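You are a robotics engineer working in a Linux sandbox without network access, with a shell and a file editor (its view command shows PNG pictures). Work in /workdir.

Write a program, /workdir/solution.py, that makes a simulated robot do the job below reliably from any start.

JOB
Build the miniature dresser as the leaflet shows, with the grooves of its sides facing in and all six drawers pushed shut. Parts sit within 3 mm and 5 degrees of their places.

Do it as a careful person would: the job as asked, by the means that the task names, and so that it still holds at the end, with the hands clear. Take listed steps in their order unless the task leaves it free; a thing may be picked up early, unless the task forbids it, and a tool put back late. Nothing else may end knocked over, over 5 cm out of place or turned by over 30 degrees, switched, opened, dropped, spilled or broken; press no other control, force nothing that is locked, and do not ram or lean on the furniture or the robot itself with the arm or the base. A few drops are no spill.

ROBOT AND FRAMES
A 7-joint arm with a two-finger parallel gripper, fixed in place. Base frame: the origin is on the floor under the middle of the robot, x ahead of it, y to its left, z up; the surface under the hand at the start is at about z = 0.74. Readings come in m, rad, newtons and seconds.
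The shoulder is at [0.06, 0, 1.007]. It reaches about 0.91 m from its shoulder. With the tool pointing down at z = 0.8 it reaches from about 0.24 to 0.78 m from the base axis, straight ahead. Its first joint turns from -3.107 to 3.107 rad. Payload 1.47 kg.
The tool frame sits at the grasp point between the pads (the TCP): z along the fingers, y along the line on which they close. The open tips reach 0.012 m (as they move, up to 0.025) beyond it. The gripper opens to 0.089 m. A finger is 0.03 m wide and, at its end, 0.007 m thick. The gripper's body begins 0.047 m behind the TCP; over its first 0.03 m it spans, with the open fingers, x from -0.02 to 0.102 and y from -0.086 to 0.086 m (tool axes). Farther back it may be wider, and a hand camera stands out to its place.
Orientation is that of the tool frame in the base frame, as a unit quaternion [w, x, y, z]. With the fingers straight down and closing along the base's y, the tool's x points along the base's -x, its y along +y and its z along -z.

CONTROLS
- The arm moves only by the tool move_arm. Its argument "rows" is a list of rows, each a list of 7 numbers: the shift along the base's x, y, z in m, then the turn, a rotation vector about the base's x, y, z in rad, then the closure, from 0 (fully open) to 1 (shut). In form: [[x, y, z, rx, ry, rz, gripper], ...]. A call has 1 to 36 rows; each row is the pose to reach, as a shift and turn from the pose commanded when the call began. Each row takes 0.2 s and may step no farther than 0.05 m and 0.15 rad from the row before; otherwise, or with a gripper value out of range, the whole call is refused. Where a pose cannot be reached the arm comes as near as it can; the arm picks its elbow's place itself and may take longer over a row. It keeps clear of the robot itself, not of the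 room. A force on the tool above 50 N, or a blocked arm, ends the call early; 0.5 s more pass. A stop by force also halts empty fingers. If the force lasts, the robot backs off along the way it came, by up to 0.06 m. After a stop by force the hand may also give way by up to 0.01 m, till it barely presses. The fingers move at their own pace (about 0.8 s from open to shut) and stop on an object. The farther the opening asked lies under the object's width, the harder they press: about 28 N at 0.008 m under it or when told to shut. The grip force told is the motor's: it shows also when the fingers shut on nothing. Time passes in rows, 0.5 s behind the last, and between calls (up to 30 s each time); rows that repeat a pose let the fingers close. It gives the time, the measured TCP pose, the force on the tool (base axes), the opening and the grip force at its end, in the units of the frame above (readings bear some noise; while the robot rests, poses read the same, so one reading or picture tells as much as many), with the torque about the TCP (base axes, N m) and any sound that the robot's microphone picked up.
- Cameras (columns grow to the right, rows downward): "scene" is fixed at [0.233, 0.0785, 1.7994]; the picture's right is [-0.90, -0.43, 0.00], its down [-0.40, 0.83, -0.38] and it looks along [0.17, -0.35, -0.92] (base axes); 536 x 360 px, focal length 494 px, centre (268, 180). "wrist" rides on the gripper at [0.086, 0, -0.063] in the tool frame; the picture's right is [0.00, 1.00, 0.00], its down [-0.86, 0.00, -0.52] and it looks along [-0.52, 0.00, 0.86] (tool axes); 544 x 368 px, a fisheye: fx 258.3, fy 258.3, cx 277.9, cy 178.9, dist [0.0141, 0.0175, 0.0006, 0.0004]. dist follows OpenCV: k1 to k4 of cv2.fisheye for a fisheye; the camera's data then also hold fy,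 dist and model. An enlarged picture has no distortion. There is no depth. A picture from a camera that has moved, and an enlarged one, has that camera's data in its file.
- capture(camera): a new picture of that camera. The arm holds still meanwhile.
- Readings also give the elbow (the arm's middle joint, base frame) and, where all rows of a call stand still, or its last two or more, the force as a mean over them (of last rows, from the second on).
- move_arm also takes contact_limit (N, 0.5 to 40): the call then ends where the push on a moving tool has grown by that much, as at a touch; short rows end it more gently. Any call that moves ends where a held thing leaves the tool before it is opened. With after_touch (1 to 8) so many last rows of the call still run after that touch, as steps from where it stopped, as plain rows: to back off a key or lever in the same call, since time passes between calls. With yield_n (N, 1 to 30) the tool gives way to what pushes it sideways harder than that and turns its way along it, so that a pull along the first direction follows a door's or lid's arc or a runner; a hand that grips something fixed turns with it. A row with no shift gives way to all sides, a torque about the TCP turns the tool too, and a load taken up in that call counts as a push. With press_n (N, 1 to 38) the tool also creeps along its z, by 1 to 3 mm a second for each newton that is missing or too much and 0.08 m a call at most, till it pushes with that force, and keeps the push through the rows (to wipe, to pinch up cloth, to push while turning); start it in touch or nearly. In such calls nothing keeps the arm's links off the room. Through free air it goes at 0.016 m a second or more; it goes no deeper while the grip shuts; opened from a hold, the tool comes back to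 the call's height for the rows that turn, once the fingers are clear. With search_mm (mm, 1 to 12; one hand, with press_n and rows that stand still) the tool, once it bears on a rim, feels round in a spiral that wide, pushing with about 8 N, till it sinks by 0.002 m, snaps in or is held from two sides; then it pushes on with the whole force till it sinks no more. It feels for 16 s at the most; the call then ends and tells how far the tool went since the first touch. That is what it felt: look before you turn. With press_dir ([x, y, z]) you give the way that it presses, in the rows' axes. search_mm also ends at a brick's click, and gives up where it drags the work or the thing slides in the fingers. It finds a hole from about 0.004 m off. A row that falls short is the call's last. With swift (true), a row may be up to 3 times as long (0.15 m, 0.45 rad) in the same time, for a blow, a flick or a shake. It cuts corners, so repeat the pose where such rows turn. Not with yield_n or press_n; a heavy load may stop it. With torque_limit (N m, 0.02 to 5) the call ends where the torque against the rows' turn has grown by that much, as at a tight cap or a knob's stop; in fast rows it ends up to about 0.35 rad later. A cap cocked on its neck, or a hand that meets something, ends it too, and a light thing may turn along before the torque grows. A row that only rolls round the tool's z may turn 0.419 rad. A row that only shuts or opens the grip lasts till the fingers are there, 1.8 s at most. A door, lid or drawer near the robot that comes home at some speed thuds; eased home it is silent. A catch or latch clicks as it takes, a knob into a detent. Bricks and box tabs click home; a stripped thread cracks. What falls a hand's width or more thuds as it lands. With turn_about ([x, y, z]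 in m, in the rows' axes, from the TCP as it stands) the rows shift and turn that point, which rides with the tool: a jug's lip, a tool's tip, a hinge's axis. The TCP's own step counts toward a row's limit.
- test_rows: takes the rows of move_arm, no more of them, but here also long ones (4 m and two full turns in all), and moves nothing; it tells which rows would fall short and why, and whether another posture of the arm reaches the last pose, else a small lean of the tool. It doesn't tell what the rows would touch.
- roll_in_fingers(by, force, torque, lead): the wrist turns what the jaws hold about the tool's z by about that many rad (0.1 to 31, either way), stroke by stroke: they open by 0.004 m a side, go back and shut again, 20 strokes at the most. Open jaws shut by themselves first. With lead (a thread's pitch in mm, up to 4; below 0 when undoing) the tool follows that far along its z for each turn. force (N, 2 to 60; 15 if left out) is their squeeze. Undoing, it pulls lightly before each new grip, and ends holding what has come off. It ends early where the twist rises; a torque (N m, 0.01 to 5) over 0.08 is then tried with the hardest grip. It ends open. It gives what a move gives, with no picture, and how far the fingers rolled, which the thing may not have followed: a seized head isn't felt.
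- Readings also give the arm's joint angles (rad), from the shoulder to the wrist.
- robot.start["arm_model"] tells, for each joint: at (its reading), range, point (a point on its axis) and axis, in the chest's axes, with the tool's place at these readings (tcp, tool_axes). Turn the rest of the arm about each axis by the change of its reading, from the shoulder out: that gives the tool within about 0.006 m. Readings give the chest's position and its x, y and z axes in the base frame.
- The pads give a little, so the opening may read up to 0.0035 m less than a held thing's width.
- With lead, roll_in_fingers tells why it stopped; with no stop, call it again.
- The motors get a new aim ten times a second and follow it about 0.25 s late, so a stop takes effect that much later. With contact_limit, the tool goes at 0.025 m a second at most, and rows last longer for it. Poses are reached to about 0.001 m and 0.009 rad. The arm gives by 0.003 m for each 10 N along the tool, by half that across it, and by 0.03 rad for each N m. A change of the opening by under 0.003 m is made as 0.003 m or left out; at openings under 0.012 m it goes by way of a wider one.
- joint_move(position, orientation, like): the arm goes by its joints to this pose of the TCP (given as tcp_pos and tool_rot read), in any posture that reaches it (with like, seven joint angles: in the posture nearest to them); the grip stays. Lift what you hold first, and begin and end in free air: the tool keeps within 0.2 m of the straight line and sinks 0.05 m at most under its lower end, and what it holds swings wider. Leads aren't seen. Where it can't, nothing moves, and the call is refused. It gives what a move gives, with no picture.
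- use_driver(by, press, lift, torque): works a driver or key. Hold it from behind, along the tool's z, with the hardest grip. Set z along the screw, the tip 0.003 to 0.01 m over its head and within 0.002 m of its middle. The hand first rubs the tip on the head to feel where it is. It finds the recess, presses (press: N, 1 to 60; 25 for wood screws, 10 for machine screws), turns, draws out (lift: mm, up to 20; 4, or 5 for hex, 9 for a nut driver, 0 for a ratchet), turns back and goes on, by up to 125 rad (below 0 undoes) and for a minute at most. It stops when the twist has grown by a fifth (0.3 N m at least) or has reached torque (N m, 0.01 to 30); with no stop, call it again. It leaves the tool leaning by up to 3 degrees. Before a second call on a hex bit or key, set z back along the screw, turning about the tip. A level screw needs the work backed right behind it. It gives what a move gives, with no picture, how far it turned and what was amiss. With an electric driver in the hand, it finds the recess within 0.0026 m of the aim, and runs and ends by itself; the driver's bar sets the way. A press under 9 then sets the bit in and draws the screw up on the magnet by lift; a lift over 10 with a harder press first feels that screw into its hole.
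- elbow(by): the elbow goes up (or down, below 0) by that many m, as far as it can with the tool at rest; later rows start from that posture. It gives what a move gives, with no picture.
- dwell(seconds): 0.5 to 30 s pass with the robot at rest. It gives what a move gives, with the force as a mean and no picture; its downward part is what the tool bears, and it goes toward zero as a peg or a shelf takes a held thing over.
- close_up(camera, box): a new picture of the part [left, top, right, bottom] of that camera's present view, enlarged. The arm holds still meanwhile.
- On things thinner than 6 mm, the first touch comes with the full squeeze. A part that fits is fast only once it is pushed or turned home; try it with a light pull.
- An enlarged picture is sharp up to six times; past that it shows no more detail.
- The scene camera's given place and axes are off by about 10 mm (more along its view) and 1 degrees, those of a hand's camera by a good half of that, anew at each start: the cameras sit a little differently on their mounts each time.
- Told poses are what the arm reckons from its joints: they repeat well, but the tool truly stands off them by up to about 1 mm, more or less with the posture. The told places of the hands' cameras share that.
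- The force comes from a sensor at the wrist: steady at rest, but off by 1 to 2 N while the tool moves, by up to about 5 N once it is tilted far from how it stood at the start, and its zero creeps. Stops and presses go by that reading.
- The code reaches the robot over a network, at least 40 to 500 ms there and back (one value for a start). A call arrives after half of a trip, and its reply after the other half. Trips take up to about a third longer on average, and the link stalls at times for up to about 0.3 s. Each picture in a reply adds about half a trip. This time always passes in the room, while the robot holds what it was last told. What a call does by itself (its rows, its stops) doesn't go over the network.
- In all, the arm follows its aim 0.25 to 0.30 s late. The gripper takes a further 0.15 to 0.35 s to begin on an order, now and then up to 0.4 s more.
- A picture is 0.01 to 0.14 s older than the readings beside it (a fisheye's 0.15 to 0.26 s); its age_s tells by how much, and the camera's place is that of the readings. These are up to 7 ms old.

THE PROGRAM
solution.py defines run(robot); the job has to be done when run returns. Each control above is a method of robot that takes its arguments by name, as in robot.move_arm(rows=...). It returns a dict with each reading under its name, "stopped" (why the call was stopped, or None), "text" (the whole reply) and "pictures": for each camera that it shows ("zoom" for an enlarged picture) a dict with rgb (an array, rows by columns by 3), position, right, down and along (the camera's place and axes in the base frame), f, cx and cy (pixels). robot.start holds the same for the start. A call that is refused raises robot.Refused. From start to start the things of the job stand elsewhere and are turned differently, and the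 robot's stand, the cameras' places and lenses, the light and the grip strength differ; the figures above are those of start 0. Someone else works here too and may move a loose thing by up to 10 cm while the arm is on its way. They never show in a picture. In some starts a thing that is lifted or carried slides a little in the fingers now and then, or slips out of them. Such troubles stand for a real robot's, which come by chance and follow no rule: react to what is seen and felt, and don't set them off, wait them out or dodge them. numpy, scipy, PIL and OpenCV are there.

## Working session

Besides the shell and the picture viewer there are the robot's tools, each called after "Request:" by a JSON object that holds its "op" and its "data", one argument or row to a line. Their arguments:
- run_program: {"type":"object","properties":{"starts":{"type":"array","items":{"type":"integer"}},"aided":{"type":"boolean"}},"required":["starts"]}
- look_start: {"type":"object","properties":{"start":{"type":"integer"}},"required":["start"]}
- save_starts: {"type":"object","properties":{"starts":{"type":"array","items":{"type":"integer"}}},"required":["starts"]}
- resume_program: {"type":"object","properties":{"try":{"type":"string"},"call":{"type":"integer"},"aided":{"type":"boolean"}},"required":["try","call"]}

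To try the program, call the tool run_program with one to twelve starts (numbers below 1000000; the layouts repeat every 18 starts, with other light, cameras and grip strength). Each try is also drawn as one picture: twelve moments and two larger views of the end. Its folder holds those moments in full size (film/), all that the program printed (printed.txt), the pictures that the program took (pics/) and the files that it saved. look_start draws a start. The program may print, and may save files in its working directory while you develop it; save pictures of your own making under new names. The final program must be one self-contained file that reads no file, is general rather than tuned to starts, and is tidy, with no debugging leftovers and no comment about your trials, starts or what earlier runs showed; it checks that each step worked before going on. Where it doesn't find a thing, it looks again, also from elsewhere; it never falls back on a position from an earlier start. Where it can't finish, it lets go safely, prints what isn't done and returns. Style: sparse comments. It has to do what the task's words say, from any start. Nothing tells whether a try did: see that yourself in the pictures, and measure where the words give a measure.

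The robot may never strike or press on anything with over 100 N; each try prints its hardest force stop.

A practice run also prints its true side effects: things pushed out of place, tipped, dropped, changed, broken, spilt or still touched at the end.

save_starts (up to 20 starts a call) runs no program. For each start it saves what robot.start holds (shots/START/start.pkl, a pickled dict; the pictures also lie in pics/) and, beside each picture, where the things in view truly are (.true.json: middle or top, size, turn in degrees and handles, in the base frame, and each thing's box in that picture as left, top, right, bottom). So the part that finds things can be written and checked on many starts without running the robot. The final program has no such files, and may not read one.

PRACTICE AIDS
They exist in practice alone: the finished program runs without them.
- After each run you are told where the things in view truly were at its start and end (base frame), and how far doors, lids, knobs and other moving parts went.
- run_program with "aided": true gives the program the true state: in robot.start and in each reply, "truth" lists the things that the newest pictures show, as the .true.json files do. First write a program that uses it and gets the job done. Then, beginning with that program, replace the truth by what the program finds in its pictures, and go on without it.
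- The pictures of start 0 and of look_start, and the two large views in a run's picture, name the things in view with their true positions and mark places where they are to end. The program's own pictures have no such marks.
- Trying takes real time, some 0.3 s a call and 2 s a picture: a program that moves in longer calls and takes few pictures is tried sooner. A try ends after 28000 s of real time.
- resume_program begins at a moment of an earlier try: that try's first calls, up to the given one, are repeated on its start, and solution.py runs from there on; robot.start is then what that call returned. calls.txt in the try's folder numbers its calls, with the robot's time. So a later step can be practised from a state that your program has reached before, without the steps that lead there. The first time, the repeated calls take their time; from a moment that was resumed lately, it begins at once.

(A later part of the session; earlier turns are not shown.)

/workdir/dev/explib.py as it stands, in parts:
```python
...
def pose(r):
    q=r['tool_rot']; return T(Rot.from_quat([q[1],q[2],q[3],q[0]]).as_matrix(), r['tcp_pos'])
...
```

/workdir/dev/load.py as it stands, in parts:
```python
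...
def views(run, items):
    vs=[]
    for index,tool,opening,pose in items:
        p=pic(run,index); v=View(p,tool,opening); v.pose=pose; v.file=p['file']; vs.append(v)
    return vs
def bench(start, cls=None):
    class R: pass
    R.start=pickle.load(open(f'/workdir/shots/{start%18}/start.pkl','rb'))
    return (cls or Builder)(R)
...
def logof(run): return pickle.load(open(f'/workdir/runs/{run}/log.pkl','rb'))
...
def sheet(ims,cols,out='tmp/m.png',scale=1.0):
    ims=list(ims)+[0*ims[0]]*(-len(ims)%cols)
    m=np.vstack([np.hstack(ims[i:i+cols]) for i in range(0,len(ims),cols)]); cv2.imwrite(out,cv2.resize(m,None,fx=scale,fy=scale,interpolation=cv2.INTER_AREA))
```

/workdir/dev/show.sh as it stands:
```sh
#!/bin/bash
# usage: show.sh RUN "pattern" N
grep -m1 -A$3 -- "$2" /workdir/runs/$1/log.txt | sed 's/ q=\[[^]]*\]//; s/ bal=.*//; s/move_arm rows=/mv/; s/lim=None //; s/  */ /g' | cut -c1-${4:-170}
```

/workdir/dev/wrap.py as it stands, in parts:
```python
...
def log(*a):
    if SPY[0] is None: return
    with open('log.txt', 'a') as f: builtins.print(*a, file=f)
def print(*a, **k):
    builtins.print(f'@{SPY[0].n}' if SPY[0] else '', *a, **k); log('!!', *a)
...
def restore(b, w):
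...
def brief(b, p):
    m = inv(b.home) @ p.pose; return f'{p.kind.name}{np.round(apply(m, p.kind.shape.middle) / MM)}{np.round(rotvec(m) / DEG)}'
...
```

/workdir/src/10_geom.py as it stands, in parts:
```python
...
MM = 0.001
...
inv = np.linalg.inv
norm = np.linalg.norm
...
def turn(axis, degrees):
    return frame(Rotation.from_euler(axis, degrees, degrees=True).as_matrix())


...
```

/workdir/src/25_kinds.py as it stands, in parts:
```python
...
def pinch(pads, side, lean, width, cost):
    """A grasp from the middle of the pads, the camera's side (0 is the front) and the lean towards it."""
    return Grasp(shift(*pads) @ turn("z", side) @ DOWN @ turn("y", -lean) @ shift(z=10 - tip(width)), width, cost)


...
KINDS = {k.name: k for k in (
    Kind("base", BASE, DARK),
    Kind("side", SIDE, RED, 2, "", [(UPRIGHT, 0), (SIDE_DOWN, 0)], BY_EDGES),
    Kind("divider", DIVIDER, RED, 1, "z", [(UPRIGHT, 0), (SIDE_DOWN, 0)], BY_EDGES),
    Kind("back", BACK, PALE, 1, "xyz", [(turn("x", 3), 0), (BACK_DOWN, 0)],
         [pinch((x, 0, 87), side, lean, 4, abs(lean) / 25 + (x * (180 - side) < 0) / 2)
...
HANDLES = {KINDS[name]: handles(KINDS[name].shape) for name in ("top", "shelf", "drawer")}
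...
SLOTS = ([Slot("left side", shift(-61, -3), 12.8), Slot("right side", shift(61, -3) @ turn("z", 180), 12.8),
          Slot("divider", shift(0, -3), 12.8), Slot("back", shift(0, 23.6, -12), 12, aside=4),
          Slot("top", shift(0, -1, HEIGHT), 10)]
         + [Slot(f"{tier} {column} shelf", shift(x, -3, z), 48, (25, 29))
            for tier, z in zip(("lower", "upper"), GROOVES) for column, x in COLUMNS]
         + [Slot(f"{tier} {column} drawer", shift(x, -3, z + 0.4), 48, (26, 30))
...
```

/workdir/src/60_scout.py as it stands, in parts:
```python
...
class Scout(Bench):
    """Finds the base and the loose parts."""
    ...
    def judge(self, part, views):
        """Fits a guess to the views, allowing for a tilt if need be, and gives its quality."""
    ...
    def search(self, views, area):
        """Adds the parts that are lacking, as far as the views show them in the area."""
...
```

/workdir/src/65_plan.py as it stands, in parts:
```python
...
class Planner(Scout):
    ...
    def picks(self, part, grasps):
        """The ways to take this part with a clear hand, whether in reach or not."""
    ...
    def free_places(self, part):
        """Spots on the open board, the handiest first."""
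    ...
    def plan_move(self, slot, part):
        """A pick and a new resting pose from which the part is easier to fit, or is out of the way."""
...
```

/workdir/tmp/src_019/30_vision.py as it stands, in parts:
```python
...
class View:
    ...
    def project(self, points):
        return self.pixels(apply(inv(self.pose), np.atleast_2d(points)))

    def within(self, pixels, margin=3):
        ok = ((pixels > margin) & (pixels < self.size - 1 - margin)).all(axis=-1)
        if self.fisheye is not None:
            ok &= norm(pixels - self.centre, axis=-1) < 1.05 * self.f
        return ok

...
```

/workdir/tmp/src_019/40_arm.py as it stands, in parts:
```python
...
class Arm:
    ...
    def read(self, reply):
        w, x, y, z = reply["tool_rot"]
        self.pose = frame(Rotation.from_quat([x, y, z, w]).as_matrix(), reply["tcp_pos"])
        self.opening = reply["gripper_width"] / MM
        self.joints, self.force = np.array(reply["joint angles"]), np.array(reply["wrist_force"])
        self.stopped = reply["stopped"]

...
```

View /workdir/runs/023_start72/film/11_768s.png

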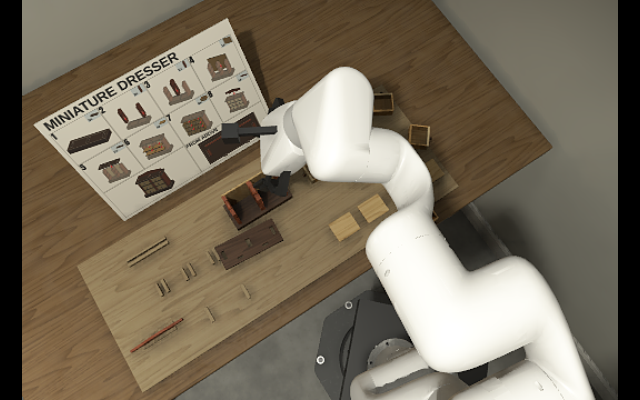

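```bash
cd /workdir && awk '/DROP bottom left drawer/{f=1} f{print} /it isn.t seen in its place/{if(f&&++n==2)exit}' runs/023_start80/log.txt | grep -v "^ *\[\|route slack\|OFF\|planned" | sed 's/  */ /g' | cut -c1-420 | head -90
```

```text
!! DROP bottom left drawer [ 86. -67. 143.]
!! bottom left drawer: the arm was stopped on its way (dropped)
 judge drawer[264. -40. -7.][-1. 1. 96.] 0.69 views 1 like 0.53
 judge drawer[254. 69. -6.][ 0. -0. 7.] 0.73 views 1 like 0.51
 judge drawer[-130. 61. -7.][ -1. -0. -176.] 0.71 views 1 like 0.67
 judge drawer[ 59. -49. 6.][-67. -68. -72.] 0.39 views 3 like 0.55
 judge drawer[ 51. -59. -9.][ 118. -122. -10.] 0.47 views 3 like 0.50
 identify drawer[ 50. -58. -7.][ 20. 5. 176.] same=False
 judge drawer[ 50. -57. -5.][ 23. 5. 176.] 0.39 views 4 like 0.50
 identify drawer[ 59. -50. 5.][-68. -69. -74.] same=True
 FOUND 15 drawer[359. -41. -7.][ 0. -0. 36.] drawer[264. -40. -7.][-1. 1. 96.] drawer[254. 69. -6.][ 0. -0. 7.] drawer[417. 57. -7.][ 0. 0. 88.] drawer[-130. 61. -7.][ -1. -0. -176.] rail[-336. -138. -5.][ 0. 0. -180.]
 judge drawer[359. -41. -7.][ 0. -0. 36.] 0.74 views 4 like 0.59
 judge drawer[264. -40. -7.][ 0. 0. 96.] 0.74 views 4 like 0.61
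 judge drawer[254. 69. -7.][0. 0. 6.] 0.71 views 3 like 0.54
 judge drawer[417. 57. -7.][ 0. 0. 88.] 0.65 views 1 like 0.64
 judge drawer[-130. 61. -7.][ -1. -0. -176.] 0.71 views 2 like 0.63
 judge rail[-335. -138. -5.][ -0. 2. 180.] 0.70 views 3 like 0.66
 judge drawer[ 47. -51. 7.][ -29. -113. -113.] 0.42 views 4 like 0.60
 identify drawer[ 44. -52. 6.][-81. -49. -51.] same=False
 FOUND 15 drawer[359. -41. -7.][ 0. -0. 36.] drawer[264. -40. -7.][ 0. 0. 96.] drawer[254. 69. -7.][0. 0. 6.] drawer[417. 57. -7.][ 0. 0. 88.] drawer[-130. 61. -7.][ -1. -0. -176.] rail[-335. -138. -5.][ -0. 2. 180.]
 judge drawer[359. -41. -7.][ 0. -0. 36.] 0.75 views 4 like 0.62
 judge drawer[264. -40. -7.][ 0. 1. 96.] 0.71 views 4 like 0.49
 judge drawer[254. 69. -7.][0. 0. 6.] 0.73 views 3 like 0.58
 judge drawer[418. 58. -8.][-0. -0. 88.] 0.66 views 1 like 0.74
 judge drawer[-130. 61. -7.][ -0. 0. -176.] 0.70 views 3 like 0.61
 judge rail[-335. -137. -5.][ 0. -1. -180.] 0.75 views 3 like 0.75
 FOUND 15 drawer[359. -41. -7.][ 0. -0. 36.] drawer[264. -40. -7.][ 0. 1. 96.] drawer[254. 69. -7.][0. 0. 6.] drawer[418. 58. -8.][-0. -0. 88.] drawer[-130. 61. -7.][ -0. 0. -176.] rail[-335. -137. -5.][ 0. -1. -180.]
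 fit 190 @570 base+: d=[ 0.43 -0.18 -0.06][0. 0.01 0.09] sup=0.81 bal=0.57 ev=82 n=216
 fit 191 @570 base+: d=[ 0.42 1.76 -0.07][-0.01 0.01 0.1 ] sup=0.83 bal=0.61 ev=81 n=203
 fit 192 @570 base+: d=[1.73 1.42 0.05][-0.01 0.01 -0.9 ] sup=0.33 bal=0.28 ev=8 n=203
 fit 193 @570 base+: d=[1.39 2.8 0.06][-0. 0. -2.15] sup=0.41 bal=0.33 ev=15 n=210
 fit 194 @570 base+: d=[ 0.9 0.85 -0.03][-0.01 0.01 1.05] sup=0.40 bal=0.32 ev=13 n=188
 fit 195 @570 base+: d=[ 1.5 0.72 -0.06][-0. 0. 2.31] sup=0.49 bal=0.40 ev=22 n=199
== bottom left drawer mark 570 t=1164
 fit 196 @572 base+: d=[-0.09 0.06 -0.4 ][-0.01 0.01 -0.08] sup=0.72 bal=0.54 ev=156 n=674
 fit 197 @572 drawer: d=[0. 0. 0.][0. 0. 0.] sup=0.00 bal=0.00 ev=0 n=0
 fit 198 @572 drawer: d=[ 0. 0.7 -0. ][ 0. -0. 0.01] sup=0.01 bal=0.08 ev=-4 n=70
 fit 199 @572 drawer: d=[ 0. 13.25 -0.04][-0.4 0.01 0.43] sup=0.24 bal=0.14 ev=-2 n=74
 fit 200 @572 drawer: d=[ 0. 4.36 -0.02][-0.11 0. 0.03] sup=0.01 bal=0.03 ev=-34 n=199
 fit 201 @576 base+: d=[ 0.03 0.45 -0.12][-0.07 -0.22 -0.06] sup=0.71 bal=0.72 ev=178 n=647
 fit 202 @576 drawer: d=[ -0.01 -12.44 -0.03][ 0.03 0. -0.01] sup=0.06 bal=0.07 ev=-8 n=115
 fit 203 @576 drawer: d=[0.55 5.07 0.23][-5.02 0.09 0.08] sup=0.45 bal=0.15 ev=12 n=285
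 fit 204 @576 drawer: d=[ 0.11 1.52 -0.19][2.95 0.01 0.06] sup=0.27 bal=0.14 ev=-10 n=402
 fit 205 @576 drawer: d=[ 0.14 6.75 -0.36][-1.02 0.02 -0.07] sup=0.22 bal=0.11 ev=-23 n=464
 fit 206 @579 base+: d=[0.38 0.14 0.09][-0.2 -0.2 -0.09] sup=0.67 bal=0.64 ev=188 n=696
 fit 207 @579 drawer: d=[ 0.03 -6.47 -0.01][ 0.01 -0. 0.03] sup=0.06 bal=0.08 ev=-7 n=100
 fit 208 @579 drawer: d=[-0.29 5.57 0.04][-4.22 -0.02 0.09] sup=0.41 bal=0.15 ev=4 n=205
 fit 209 @579 drawer: d=[ 0.22 -2.56 0.21][-3.21 -0.02 0.13] sup=0.22 bal=0.11 ev=-15 n=317
 fit 210 @579 drawer: d=[ 0.06 10.3 0.29][-0.99 -0.04 0.1 ] sup=0.18 bal=0.09 ev=-23 n=299
!! bottom left drawer: it isn't seen in its place
 judge drawer[-130. 61. -7.][ -0. -0. -176.] 0.73 views 2 like 0.62
 judge drawer[ 56. -57. -17.][ 0. -0. 179.] 0.49 views 1 like 0.31
 judge drawer[ 65. -52. -1.][-50. 48. -84.] 0.40 views 1 like 0.42
 identify drawer[ 54. -58. -14.][-129. -125. -1.] same=False
 identify drawer[ 63. -52. -1.][-90. -84. 58.] same=False
 FOUND 15 drawer[359. -41. -7.][ 0. -0. 36.] drawer[264. -40. -7.][ 0. 1. 96.] drawer[254. 69. -7.][0. 0. 6.] drawer[418. 58. -8.][-0. -0. 88.] drawer[-130. 61. -7.][ -0. -0. -176.] rail[-335. -137. -5.][ 0. -1. -180.]
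 judge drawer[359. -41. -7.][-0. -0. 36.] 0.76 views 4 like 0.60
 judge drawer[264. -40. -7.][ 0. 1. 96.] 0.70 views 4 like 0.62
 judge drawer[254. 69. -7.][0. 0. 7.] 0.73 views 3 like 0.55
 judge drawer[417. 58. -7.][ 0. 0. 88.] 0.76 views 3 like 0.70
 judge drawer[-130. 61. -7.][ -0. -0. -176.] 0.66 views 3 like 0.64
 judge rail[-335. -137. -5.][ 0. -0. -180.] 0.66 views 4 like 0.71
 FOUND 15 drawer[359. -41. -7.][-0. -0. 36.] drawer[264. -40. -7.][ 0. 1. 96.] drawer[254. 69. -7.][0. 0. 7.] drawer[417. 58. -7.][ 0. 0. 88.] drawer[-130. 61. -7.][ -0. -0. -176.] rail[-335. -137. -5.][ 0. -0. -180.]
 judge drawer[359. -41. -7.][ 0. -0. 36.] 0.78 views 4 like 0.63
 judge drawer[264. -40. -7.][ 0. 0. 96.] 0.69 views 3 like 0.54
 judge drawer[254. 69. -7.][1. 1. 6.] 0.73 views 2 like 0.60
 judge drawer[418. 57. -8.][-0. -0. 88.] 0.67 views 1 like 0.70
 judge drawer[-130. 61. -7.][ -0. -1. -176.] 0.72 views 3 like 0.65
 judge rail[-335. -138. -5.][ 0. -1. -180.] 0.72 views 4 like 0.70
 judge drawer[ 53. -54. -6.][-114. -119. 18.] 0.40 views 3 like 0.53
 identify drawer[ 51. -53. -5.][ 117. -119. -21.] same=False
 FOUND 15 drawer[359. -41. -7.][ 0. -0. 36.] drawer[264. -40. -7.][ 0. 0. 96.] drawer[254. 69. -7.][1. 1. 6.] drawer[418. 57. -8.][-0. -0. 88.] drawer[-130. 61. -7.][ -0. -1. -176.] rail[-335. -138. -5.][ 0. -1. -180.]
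 fit 211 @674 base+: d=[-0.16 -0.55 -0.1 ][0. 0. 0.19] sup=0.80 bal=0.59 ev=83 n=225
 fit 212 @674 base+: d=[-0.15 1.37 -0.11][-0.01 0. 0.22] sup=0.81 bal=0.59 ev=82 n=215
 fit 213 @674 base+: d=[-0.38 2.44 -0.08][-0.02 -0. -0.34] sup=0.33 bal=0.25 ev=7 n=214
 fit 214 @674 base+: d=[-1.09 4.46 -0.08][-0. -0. -2.12] sup=0.41 bal=0.34 ev=13 n=242
 fit 215 @674 base+: d=[ 1.14 0.74 -0.01][-0.01 0.01 -1.22] sup=0.43 bal=0.35 ev=17 n=195
 fit 216 @674 base+: d=[ 0.86 0.84 -0.07][-0. 0. -2.03] sup=0.50 bal=0.39 ev=24 n=194
== bottom left drawer mark 674 t=1416
 fit 217 @676 base+: d=[-0.14 0.06 -0.59][-0.01 0.01 -0.07] sup=0.72 bal=0.54 ev=154 n=671
 fit 218 @676 drawer: d=[0. 0. 0.][0. 0. 0.] sup=0.00 bal=0.00 ev=0 n=0
 fit 219 @676 drawer: d=[-0. 1.4 -0. ][-0.05 -0. -0.06] sup=0.29 bal=0.14 ev=-1 n=77
 fit 220 @676 drawer: d=[ 0. 13.23 -0.04][-0.39 -0. -0.32] sup=0.33 bal=0.15 ev=-1 n=82
 fit 221 @676 drawer: d=[ 0. 4.7 -0.02][-0.13 0. 0.06] sup=0.01 bal=0.03 ev=-34 n=199
 fit 222 @680 base+: d=[0.1 0.23 0.02][-0.11 -0.22 -0.05] sup=0.73 bal=0.74 ev=188 n=649
 fit 223 @680 drawer: d=[-0.01 -4.72 -0.01][ 0.01 0. -0.01] sup=0.08 bal=0.07 ev=-10 n=108
 fit 224 @680 drawer: d=[-0.64 5.08 0.17][-5.14 -0.14 -0.16] sup=0.46 bal=0.16 ev=15 n=284
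 fit 225 @680 drawer: d=[ 0.09 1.76 -0.2 ][ 3.58 -0.02 0.09] sup=0.28 bal=0.13 ev=-9 n=402
 fit 226 @680 drawer: d=[ 0.11 6.72 -0.41][-1. -0.03 0.01] sup=0.22 bal=0.12 ev=-23 n=464
 fit 227 @683 base+: d=[ 0.07 0.22 -0.32][-0.21 -0.22 -0.1 ] sup=0.64 bal=0.60 ev=181 n=712
```

```bash
cd /workdir && cat > tmp/t.py <<'EOF'
from dev.load import *
run='023_start80'
L=logof(run)
for i,r in enumerate(L['reviews']):
    print(i,len(r['world']['parts']),len(r['after']['parts']),[v[0] for v in r['views']])
EOF
python3 -m tmp.t; python3 - <<'EOF'
import cv2,numpy as np
ims=[cv2.imread(f'/workdir/runs/023_start80/fit_{k}_0.jpg') for k in (190,196,201,206)]
ims=[cv2.resize(i,(540,540)) for i in ims]
cv2.imwrite('/workdir/tmp/m.png',np.vstack([np.hstack(ims[:2]),np.hstack(ims[2:])]))
EOF
```

```text
 0 0 16 [7, 8, 9, 10, 11, 12, 13, 14, 15, 16, 17, 18, 19, 20, 21, 22, 23]
 1 15 16 [27, 28, 29, 30]
 2 15 16 [58, 59, 60]
 3 15 16 [84, 85, 86, 87]
 4 15 15 [105, 106, 107, 108, 109, 110, 111]
 5 15 15 [112, 113, 114, 115, 116, 117, 118, 119, 120, 121, 122, 123]
 6 15 15 [124, 125, 126, 127, 128, 129, 130, 131, 132, 133, 134]
 7 15 15 [139, 140, 141, 142, 143, 144]
 8 15 15 [145, 146, 147, 148, 149, 150, 151, 152, 153, 154]
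 9 15 15 [155, 156, 157, 158, 159, 160, 161, 162, 163, 164, 165, 166, 167]
 10 15 15 [172, 173, 174, 175, 176, 177]
 11 15 15 [178, 179, 180, 181, 182, 183, 184, 185, 186, 187]
 12 15 15 [188, 189, 190, 191, 192, 193, 194, 195, 196, 197, 198, 199]
 13 15 15 [205, 206, 207]
 14 15 15 [208, 209, 210, 211, 212, 213, 214, 215, 216, 217]
 15 15 15 [218, 219, 220, 221, 222, 223, 224, 225, 226, 227, 228, 229]
 16 15 15 [235, 236, 237]
 17 15 15 [238, 239, 240, 241, 242, 243, 244, 245, 246, 247, 248]
 18 15 15 [249, 250, 251, 252, 253, 254, 255, 256, 257, 258, 259, 260]
 19 15 16 [266, 267, 268, 269, 270]
 20 15 16 [298, 299, 300]
 21 15 15 [310, 311, 312, 313, 314, 315, 316, 317, 318]
 22 15 16 [319, 320, 321, 322, 323, 324, 325, 326, 327, 328, 329]
 23 15 16 [353, 354, 355, 356, 357]
```

View /workdir/tmp/m.png

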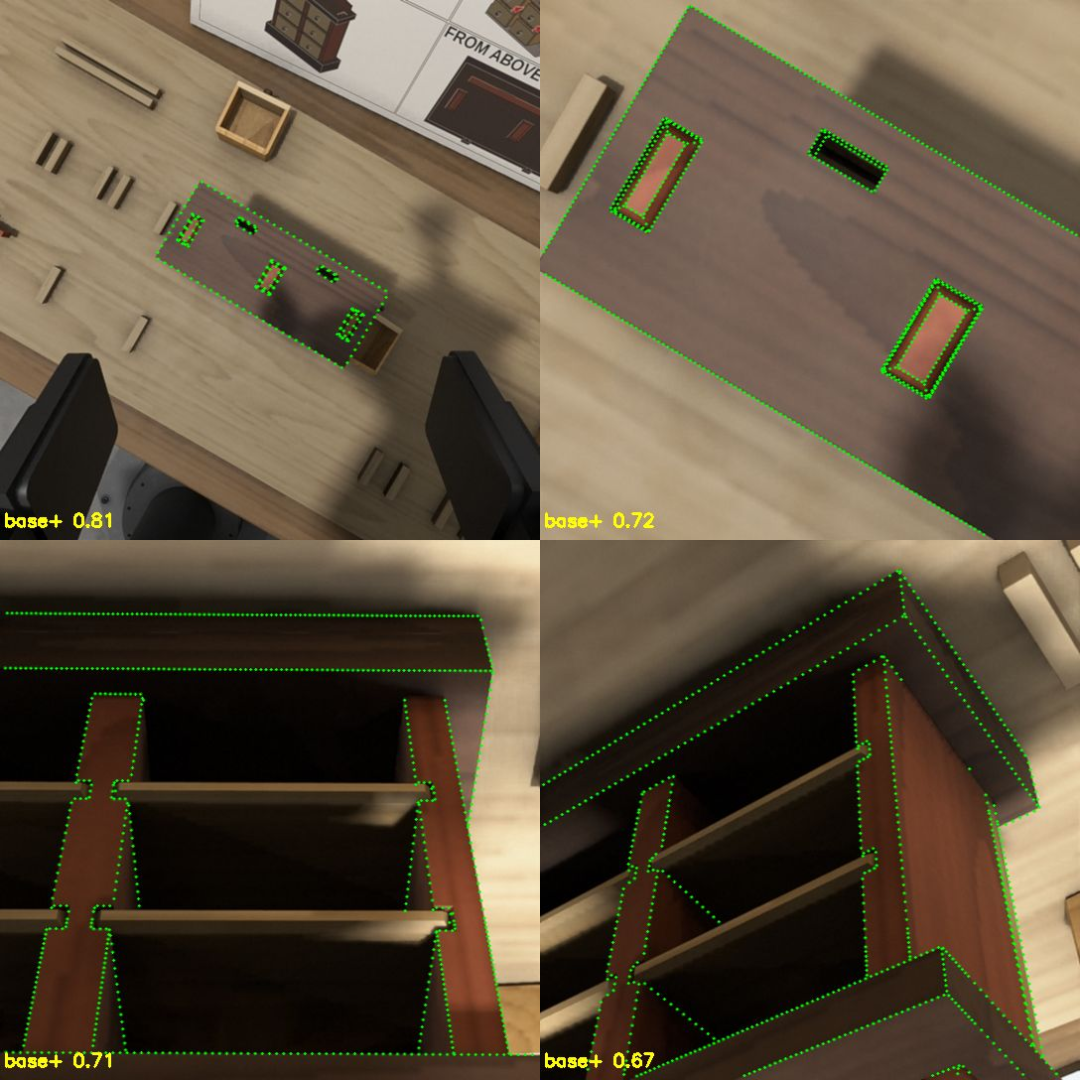

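```bash
cd /workdir && cat > tmp/t.py <<'EOF'
from dev.load import *
run='023_start80'
L=logof(run)
b=bench(80); restore(b,L['reviews'][19]['after'])
p=b.parts[-1]
print(brief(b,p), (inv(b.home)@b.site)[:3,3]/MM)
print(np.round((inv(b.site)@p.pose),3))
ims=[]
for k in (4,19):
  for v in views(run,L['reviews'][k]['views']):
    c=v.project(p.centre)[0]
    if v.within(c[None])[0]:
        s=v.f*0.06/norm(v.pose[:3,3]-p.centre)
        M=np.array([[135/s,0,135-c[0]*135/s],[0,135/s,135-c[1]*135/s]])
        im=(255*(np.ascontiguousarray(v.rgb[...,::-1])/255)**0.7).astype(np.uint8)
        ims.append(cv2.warpAffine(im,M,(270,270)))
sheet(ims,4)
EOF
python3 -m tmp.t
```

```text
 drawer[ 48. -56. -20.][176.  -3. -39.] [-45.67 -48.52  -0.  ]
 [[ 0.91 -0.02 -0.42  0.1 ]
 [-0.02 -1.   -0.   -0.01]
 [-0.42  0.01 -0.91 -0.01]
 [ 0.    0.    0.    1.  ]]
```

View /workdir/tmp/m.png

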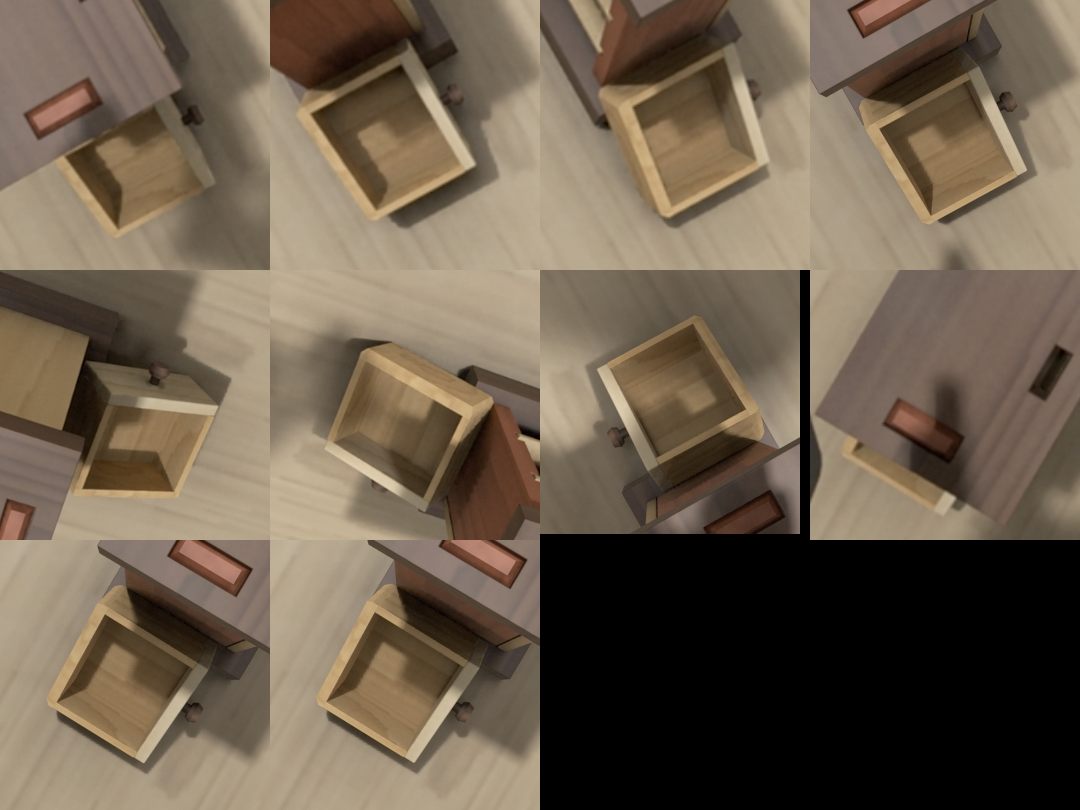

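```bash
cd /workdir && cat > tmp/t.py <<'EOF'
from dev.load import *
run='023_start80'
L=logof(run)
Scout.inspect=lambda *a:None
K=KINDS['drawer']
base=list(K.rests)
for name,extra in (('plain',[]),('tilted',[(turn(a,d),0) for a in 'xy' for d in (27,-27)])):
  K.rests=base+extra
  for k in (4,7,10,13,16,19):
    r=L['reviews'][k]
    b=bench(80); restore(b,r['world']); b.base.pose=r['world']['site']
    vs=views(run,r['views'])[:3]
    t=time.time(); n=len(b.parts)
    b.search(vs,r['area'])
    print(name,k,f'{time.time()-t:.0f}s',[(brief(b,p),round(b.judge(p,vs),2)) for p in b.parts[n:]],flush=True)
EOF
python3 -m tmp.t
```

```text
 plain 4 18s []
 plain 7 17s []
 plain 10 15s []
 plain 13 18s []
 plain 16 14s []
 plain 19 3s [('drawer[ 49. -57.  -8.][ -0.  -0. 179.]', 0.52)]
 tilted 4 24s [('drawer[ 49. -58.   3.][ 43.  -0. 173.]', 0.65)]
 tilted 7 27s []
 tilted 10 25s [('drawer[ 49. -57.   3.][ 44.  -1. 173.]', 0.63)]
 tilted 13 29s [('drawer[ 49. -57.   3.][ 44.  -1. 173.]', 0.68)]
 tilted 16 23s [('drawer[ 49. -56.   3.][ 41.  -1. 171.]', 0.61)]
 tilted 19 3s [('drawer[ 49. -57.  -8.][ -0.  -0. 179.]', 0.52)]
```

```bash
cd /workdir && dev/show.sh 023_start73 "== left side" 48 200
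```

```text
== left side mark 115 t=280
 take side[-150. -54. 36.][-0. 0. -0.] cost 0.39 room 9 g [ 0. 0. 81.] [ 0. 0. -1.] [ 1.29 0.49 0. 1.57 0. 1.08 -1.05]
 route slack 1.23 z 153
 [116] mv19 t=287.5 p=[222.8 577.4 901.9] F=[ 0.3 -0.1 0.6] w=88.8 
 planned [ 1.29 0.49 0. 1.57 0. 1.08 -1.05]
 [117] joint_move rows=0 t=288.9 p=[222.6 577.6 901.6] F=[1. 0.1 0. ] w=88.8 
 [118] mv1 t=290.6 p=[222.8 577.6 901.5] F=[0.9 0. 0. ] w=66.0 
 fit 8 @120 side: d=[0.93 0.22 0.03][ 0.25 -0.27 0.09] sup=0.70
 identify side[-149. -54. 36.][ 0. -0. 0.] same=True
 [121] mv12 lim=6.0 t=297.6 p=[222.9 577.4 841.5] F=[ 0.6 -0.4 -0.7] w=66.0 
 [122] mv1 t=299.2 p=[222.9 577.4 841.7] F=[ 0.8 -0.1 -0.4] w=48.1 
 [123] mv6 t=301.4 p=[222.5 577.1 866.3] F=[ 0.6 0.2 -0.3] w=48.1 
 fit 9 @125 side held: d=[-0.07 0.21 -0.4 ][ 0.08 0.44 -0.05] sup=0.68
 fit 10 @125 side held: d=[-0.09 0.2 -0.38][ 0.07 0.51 -0.07] sup=0.68
 [126] mv4 t=305.1 p=[320.2 550.7 877. ] F=[ 0.3 -0.1 -0.6] w=48.1 
 [127] mv1 t=306.7 p=[321. 550.6 877. ] F=[ 0.7 -0.2 0. ] w=62.3 
 [128] mv1 t=308.2 p=[321. 550.5 877. ] F=[ 0.6 -0.3 0.1] w=48.1 
!! DROP left side [-61. -3. 71.]
!! left side: the arm didn't get there (dropped)
 set down [-149.1 -54.01 -8.01]
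 [129] mv4 t=309.9 p=[223.5 578.1 868.2] F=[1.6 0.8 2.5] w=48.1 
 OFF [0.87 0.74 1.9 ] 0.30119988238919254
 fit 11 @131 side held: d=[0.62 0.69 0.23][ 0.03 0.39 -0.04] sup=0.13
 fit 12 @131 side held: d=[-0.55 0.55 -2.82][-0.15 -2.11 -0.24] sup=0.19
 fit 13 @131 side held: d=[ 13.09 0.6 -10.98][ 0.2 -1.21 -0.1 ] sup=0.25
 [132] mv13 lim=4.0 t=313.6 p=[222. 578.3 866.8] F=[ 0.5 -0.2 0.1] w=48.1 STOP stopped in row 3: the force on the tool changed by as much as was asked; the commanded pose now lies on the row's line, a
 [133] mv1 t=315.1 p=[222. 577.5 866.9] F=[ 0. -0.3 -0.1] w=56.4 
 [134] mv8 t=317.6 p=[221.6 576.9 927.1] F=[ 0.6 -0.4 -0.3] w=56.4 
 OFF [-0.02 -1.43 0.3 ] 0.5843273321540698
 [135] mv4 t=319.5 p=[234.2 621.1 961.2] F=[ 0.5 -0.1 -0.3] w=56.4 
 [136] mv1 t=321.4 p=[234.1 621. 961. ] F=[ 0.4 -0.1 -0.3] w=88.8 
 [139] mv5 t=325.1 p=[331.2 525.6 960.6] F=[ 0.9 0. -0.4] w=88.8 
 route slack 1.22 z 192
 [142] mv6 t=329.1 p=[199.7 508.1 960.1] F=[0.8 0. 0. ] w=88.8 
 judge divider[-215. -54. 36.][ 0. 0. -0.] 0.70 views 2 like 0.57
 judge side[-280. -54. 36.][ 0. 0. 180.] 0.75 views 2 like 0.58
 judge rail[-335. -140. -5.][-2. -0. 0.] 0.61 views 2 like 0.52
 judge top[-175. -158. -7.][ -0. -180. -0.] 0.69 views 3 like 0.77
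 judge back[-270. 32. 30.][-176. -0. -0.] 0.49 views 1 like 0.85
 judge side[-101. -54. 42.][-0. 0. 1.] 0.61 views 3 like 0.62
 route slack 1.22 z 192
 [145] mv22 t=338.4 p=[284.2 525.6 986.5] F=[ 0.4 0.3 -0.2] w=88.8 
 [146] mv2 t=339.8 p=[297. 525.5 992. ] F=[ 0.4 0.1 -0.4] w=88.8 
 identify side[-101. -54. 43.][-0. 0. 1.] same=True
 judge side[-101. -54. 43.][-0. 0. 1.] 0.66 views 4 like 0.58
 FOUND 16 drawer[165. -63. -7.][ 1. 0. 47.] drawer[252. 63. -6.][ 0. 0. -21.] divider[-215. -54. 36.][ 0. 0. -0.] drawer[ 57. -189. -7.][ 1. 0. 156.] side[-280. -54. 36.][ 0. 0. 180.] rail[-335. -140.
 route slack 1.22 z 223
 [149] mv6 t=345.1 p=[ 327.3 520.3 1040.2] F=[ 0. -0.3 -1. ] w=88.8 
 fit 14 @151 base: d=[ 0.02 -0.77 0. ][-0. -0. -0.06] sup=0.04
```

```bash
cd /workdir && grep -l "DROP" runs/*/printed.txt | head -0; grep -h "left the\|leaves\|held thing\|slipped" runs/01[0-9]*/log.txt | grep STOP | sed 's/ q=\[[^]]*\]//' | cut -c1-260 | head -20
```

```text
  [385] move_arm rows=18 lim=None t=656.7 p=[ 574.1 -215.4  892.8] F=[ 0.5 -0.8 -0.9] w=41.5 STOP stopped in row 4: the held thing left the tool; the commanded pose is now the measured one
  [515] move_arm rows=20 lim=None t=901.0 p=[ 317.1 -306.5  929.4] F=[-0.6 -0.4 -0.7] w=41.5 STOP stopped in row 14: the held thing left the tool; the commanded pose is now the measured one
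  [586] move_arm rows=10 lim=None t=1100.9 p=[511.6 307.4 813.1] F=[ 0.   0.4 -0.1] w=40.1 STOP stopped in row 9: the held thing left the tool; the commanded pose is now the measured one
  [319] move_arm rows=8 lim=None t=892.9 p=[347.1  16.3 829.6] F=[-0.4  0.7  0.2] w=41.6 STOP stopped in row 7: the held thing left the tool; the commanded pose is now the measured one
  [334] move_arm rows=5 lim=None t=624.2 p=[388.9 228.7 799.1] F=[-0.1 -0.8  0.4] w=46.4 STOP stopped in row 5: the held thing left the tool; the commanded pose is now the measured one
  [576] joint_move rows=0 lim=None t=917.2 p=[584.9 261.5 923.9] F=[-0.2  1.1  0. ] w=41.9 STOP the held thing left the tool; the commanded pose is now the measured one
  [728] move_arm rows=15 lim=None t=1245.9 p=[483.8 279.1 932.5] F=[ 0.4 -0.5  0.2] w=0.0 STOP stopped in row 13: the held thing left the tool; the commanded pose is now the measured one
  [296] move_arm rows=6 lim=None t=536.1 p=[ 336.2 -115.3  801.2] F=[-0.4 -0.1 -0.3] w=48.1 STOP stopped in row 6: the held thing left the tool; the commanded pose is now the measured one
  [595] move_arm rows=25 lim=None t=1061.0 p=[398.9 -40.2 928. ] F=[-0.2  0.2 -0.2] w=41.9 STOP stopped in row 13: the held thing left the tool; the commanded pose is now the measured one
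  [618] move_arm rows=22 lim=None t=1084.0 p=[486.6 321.8 848.7] F=[ 0.3 -0.1  0.4] w=42.0 STOP stopped in row 22: the held thing left the tool; the commanded pose is now the measured one
```

```bash
cd /workdir && awk '/DROP rail/{f=1} f{print}' runs/023_start73/log.txt | grep -v "^ *\[\|route slack\|OFF\|planned" | sed 's/  */ /g' | cut -c1-200 | head -40;  cat > tmp/t.py <<'EOF'
from dev.load import *
import glob
fs=sorted(glob.glob('runs/023_start73/fit_38[2-9]_0.jpg'))[:4]
print(fs)
sheet([cv2.resize(cv2.imread(f),(540,540)) for f in fs],2)
EOF
python3 -m tmp.t
```

```text
!! DROP rail [-75. -31. 138.]
!! rail: the arm was stopped on its way (dropped)
 FOUND 15
 FOUND 15
 FOUND 15
 fit 376 @863 base+: d=[-0.8 -0.58 0.05][-0. 0. 0.16] sup=0.70 bal=0.50 ev=65 n=214
 fit 377 @863 base+: d=[-0.79 1.35 0.05][0. 0. 0.16] sup=0.71 bal=0.48 ev=65 n=209
 fit 378 @863 base+: d=[1.19 1.17 0.04][ 0. -0. 0.18] sup=0.42 bal=0.33 ev=18 n=208
 fit 379 @863 base+: d=[-0.9 1.17 0.03][-0. -0. 0.22] sup=0.44 bal=0.38 ev=19 n=209
 fit 380 @863 base+: d=[ 1.2 1.1 -0.09][-0. -0. 0.38] sup=0.21 bal=0.22 ev=-21 n=246
 fit 381 @863 base+: d=[ 1.08 0.47 -0.04][-0. -0. 1.13] sup=0.21 bal=0.22 ev=-21 n=247
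== rail mark 863 t=1683
 fit 382 @865 base+: d=[-0.08 0.09 0.2 ][-0. 0.01 0.01] sup=0.64 bal=0.51 ev=121 n=495
 fit 383 @865 rail: d=[-0.04 -0.95 0.09][ 1.85 0.08 -0.99] sup=0.63 bal=0.20 ev=32 n=184
 EXAMINED rail out 0.1 True site [-40.21 -46.23] 1.1
 fit 384 @869 base+: d=[ 0.46 -0.49 -0.24][ 0.04 -0.12 0.08] sup=0.57 bal=0.53 ev=96 n=474
 fit 385 @869 base+: d=[ 0.47 -0.49 -0.26][ 0.04 -0.12 0.08] sup=0.58 bal=0.55 ev=97 n=460
== bottom left drawer mark 874 t=1708
 fit 386 @876 base+: d=[0.07 0.21 0.59][ 0.01 0.28 -0.15] sup=0.63 bal=0.61 ev=141 n=634
 fit 387 @876 drawer: d=[-0.04 -0.47 -0. ][ 0.03 -0. -0.03] sup=0.66 bal=0.52 ev=12 n=105
 EXAMINED bottom left drawer out 0.5 True site [-39.59 -46.58] 1.0
== bottom right drawer mark 876 t=1709
 fit 388 @878 base+: d=[ 0.1 0.31 -0.02][-0.02 0.27 -0.04] sup=0.63 bal=0.59 ev=132 n=634
 fit 389 @878 drawer: d=[-0.09 -0.16 -0.01][ 0.02 -0. -0.06] sup=0.60 bal=0.49 ev=11 n=106
 EXAMINED bottom right drawer out 0.2 True site [-39.47 -46.25] 1.0
== middle left drawer mark 878 t=1712
 fit 390 @880 base+: d=[ 0.1 -0.26 0.39][ 0. 0.24 -0.05] sup=0.61 bal=0.61 ev=161 n=754
 fit 391 @880 base+: d=[ 0.1 -0.26 0.39][ 0. 0.24 -0.05] sup=0.61 bal=0.61 ev=161 n=754
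 fit 392 @880 drawer: d=[ 0.16 -0.17 -0.02][ 0.04 -0. 0.13] sup=0.64 bal=0.48 ev=12 n=98
 EXAMINED middle left drawer out 0.2 True site [-39.48 -46.53] 1.0
== middle right drawer mark 880 t=1714
 fit 393 @882 base+: d=[ 0.21 0.62 -0.34][-0.01 0.19 -0.08] sup=0.64 bal=0.63 ev=165 n=731
 fit 394 @882 drawer: d=[ 0.05 -0.3 -0. ][ 0.02 -0. 0.05] sup=0.55 bal=0.47 ev=9 n=99
 EXAMINED middle right drawer out 0.3 True site [-39.36 -45.87] 0.9
== upper left drawer mark 882 t=1717
 fit 395 @884 base+: d=[ 0.1 -0.58 0.28][ 0. 0.12 -0.21] sup=0.46 bal=0.50 ev=90 n=854
 fit 396 @884 base+: d=[ 0.1 -0.61 0.29][ 0. 0.11 -0.25] sup=0.46 bal=0.50 ev=90 n=858
 fit 397 @884 drawer: d=[ 0.07 -0.42 -0.02][ 0.05 -0. 0.06] sup=0.65 bal=0.47 ev=13 n=85
 EXAMINED upper left drawer out 0.4 True site [-39.28 -46.56] 0.7
== upper right drawer mark 884 t=1719
 ['runs/023_start73/fit_382_0.jpg', 'runs/023_start73/fit_383_0.jpg', 'runs/023_start73/fit_384_0.jpg', 'runs/023_start73/fit_385_0.jpg']
```

View /workdir/tmp/m.png

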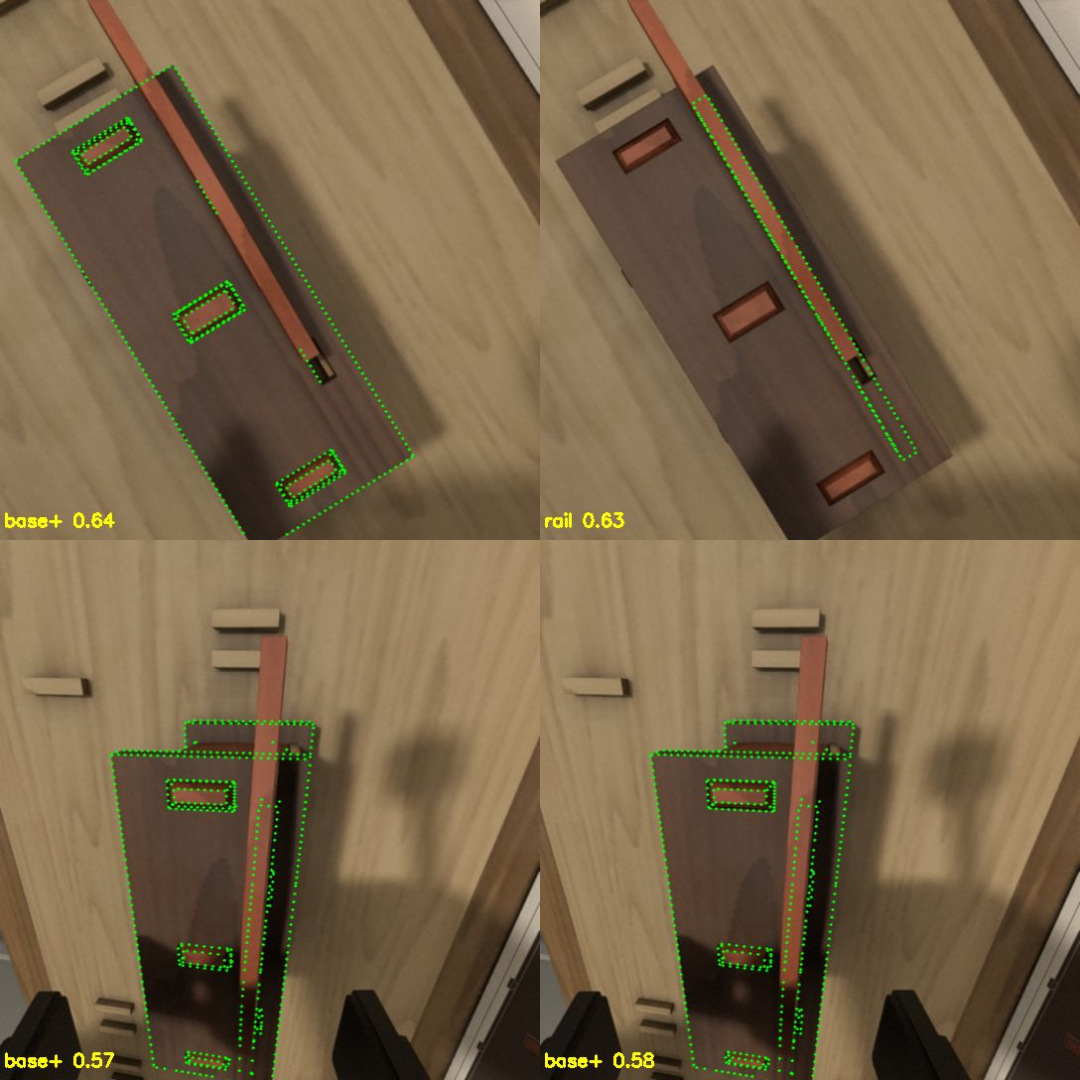

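```bash
cd /workdir && cat > tmp/t.py <<'EOF'
import glob,re,collections
D=collections.defaultdict(list)
for f in sorted(glob.glob('runs/01[89]*/log.txt')+glob.glob('runs/02*/log.txt')):
    L=open(f).read().splitlines()
    for i,l in enumerate(L):
        if 'EXAMINED' in l and 'True' in l:
            m=re.search(r'fit \d+ @\d+ (\w+):.*sup=([\d.]+) bal=([\d.]+)',L[i-1])
            if m: D[m[1]].append((float(m[3]),float(m[2]),f.split('/')[1]))
for k,v in D.items():
    v.sort(); print(k,len(v),v[:5], v[len(v)//2])
EOF
python3 -m tmp.t
```

```text
side 44 [(0.65, 0.71, '019_start73'), (0.66, 0.72, '019_start82'), (0.67, 0.72, '019_start86'), (0.67, 0.72, '019_start89'), (0.67, 0.73, '018_start78')] (0.75, 0.79, '018_start72')
divider 22 [(0.7, 0.7, '019_start89'), (0.71, 0.73, '019_start73'), (0.71, 0.74, '019_start83'), (0.72, 0.74, '019_start86'), (0.74, 0.75, '019_start80')] (0.76, 0.76, '018_start78')
back 22 [(0.26, 0.54, '018_start78'), (0.37, 0.58, '023_start73'), (0.39, 0.58, '019_start73'), (0.4, 0.63, '023_start76'), (0.41, 0.71, '018_start81')] (0.47, 0.54, '019_start79')
top 21 [(0.61, 0.77, '018_start87'), (0.61, 0.8, '019_start79'), (0.63, 0.8, '018_start78'), (0.64, 0.76, '019_start80'), (0.65, 0.77, '019_start83')] (0.67, 0.8, '019_start73')
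shelf 94 [(0.29, 0.68, '019_start89'), (0.3, 0.69, '019_start73'), (0.3, 0.71, '019_start88'), (0.31, 0.73, '018_start87'), (0.33, 0.71, '019_start79')] (0.44, 0.7, '019_start86')
drawer 264 [(0.42, 0.57, '023_start73'), (0.42, 0.6, '019_start89'), (0.42, 0.83, '018_start81'), (0.43, 0.59, '019_start73'), (0.43, 0.59, '019_start83')] (0.52, 0.65, '019_start85')
rail 20 [(0.2, 0.63, '023_start73'), (0.58, 0.86, '018_start75'), (0.59, 0.78, '019_start79'), (0.59, 0.9, '019_start88'), (0.61, 0.91, '023_start80')] (0.65, 0.84, '019_start83')
```

```bash
cd /workdir && cat > tmp/t.py <<'EOF'
from dev.load import *
run='023_start72'
L=logof(run)
b=bench(72); restore(b,L['marks'][319])
top=[p for p in b.parts if p.kind.name=='top'][0]
print(brief(b,top)); K=KINDS['top']
print('picks',len(list(b.picks(top,HANDLES[K]))),'places',b.free_places(top))
HANDLES[K]+=[pinch((x,0,8),side,lean,58,1) for x in (-52,52) for side in (90,270) for lean in (0,15,-15)]
P=list(b.picks(top,HANDLES[K])); print('picks',[(np.round(p.grasp.pose[:3,3]/MM),p.room,round(p.cost,2)) for p in P])
t=time.time(); r=b.plan_move(SLOTS[4],top); print(r and (inv(b.home)@r[1])[:3,3]/MM, time.time()-t)
EOF
python3 -m tmp.t
```

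```text
 top[-67. -74. -10.][  7.   0. 176.]
 picks 2 places [array([   0, -170])]
 picks [(array([71.,  0., 17.]), 7, np.float64(2.97)), (array([55., -0., 19.]), 7, np.float64(1.03)), (array([55., -0., 19.]), 7, np.float64(1.03)), (array([-71.,   0.,  -8.]), 7, np.float64(4.97))]
 None 2.887073040008545
```

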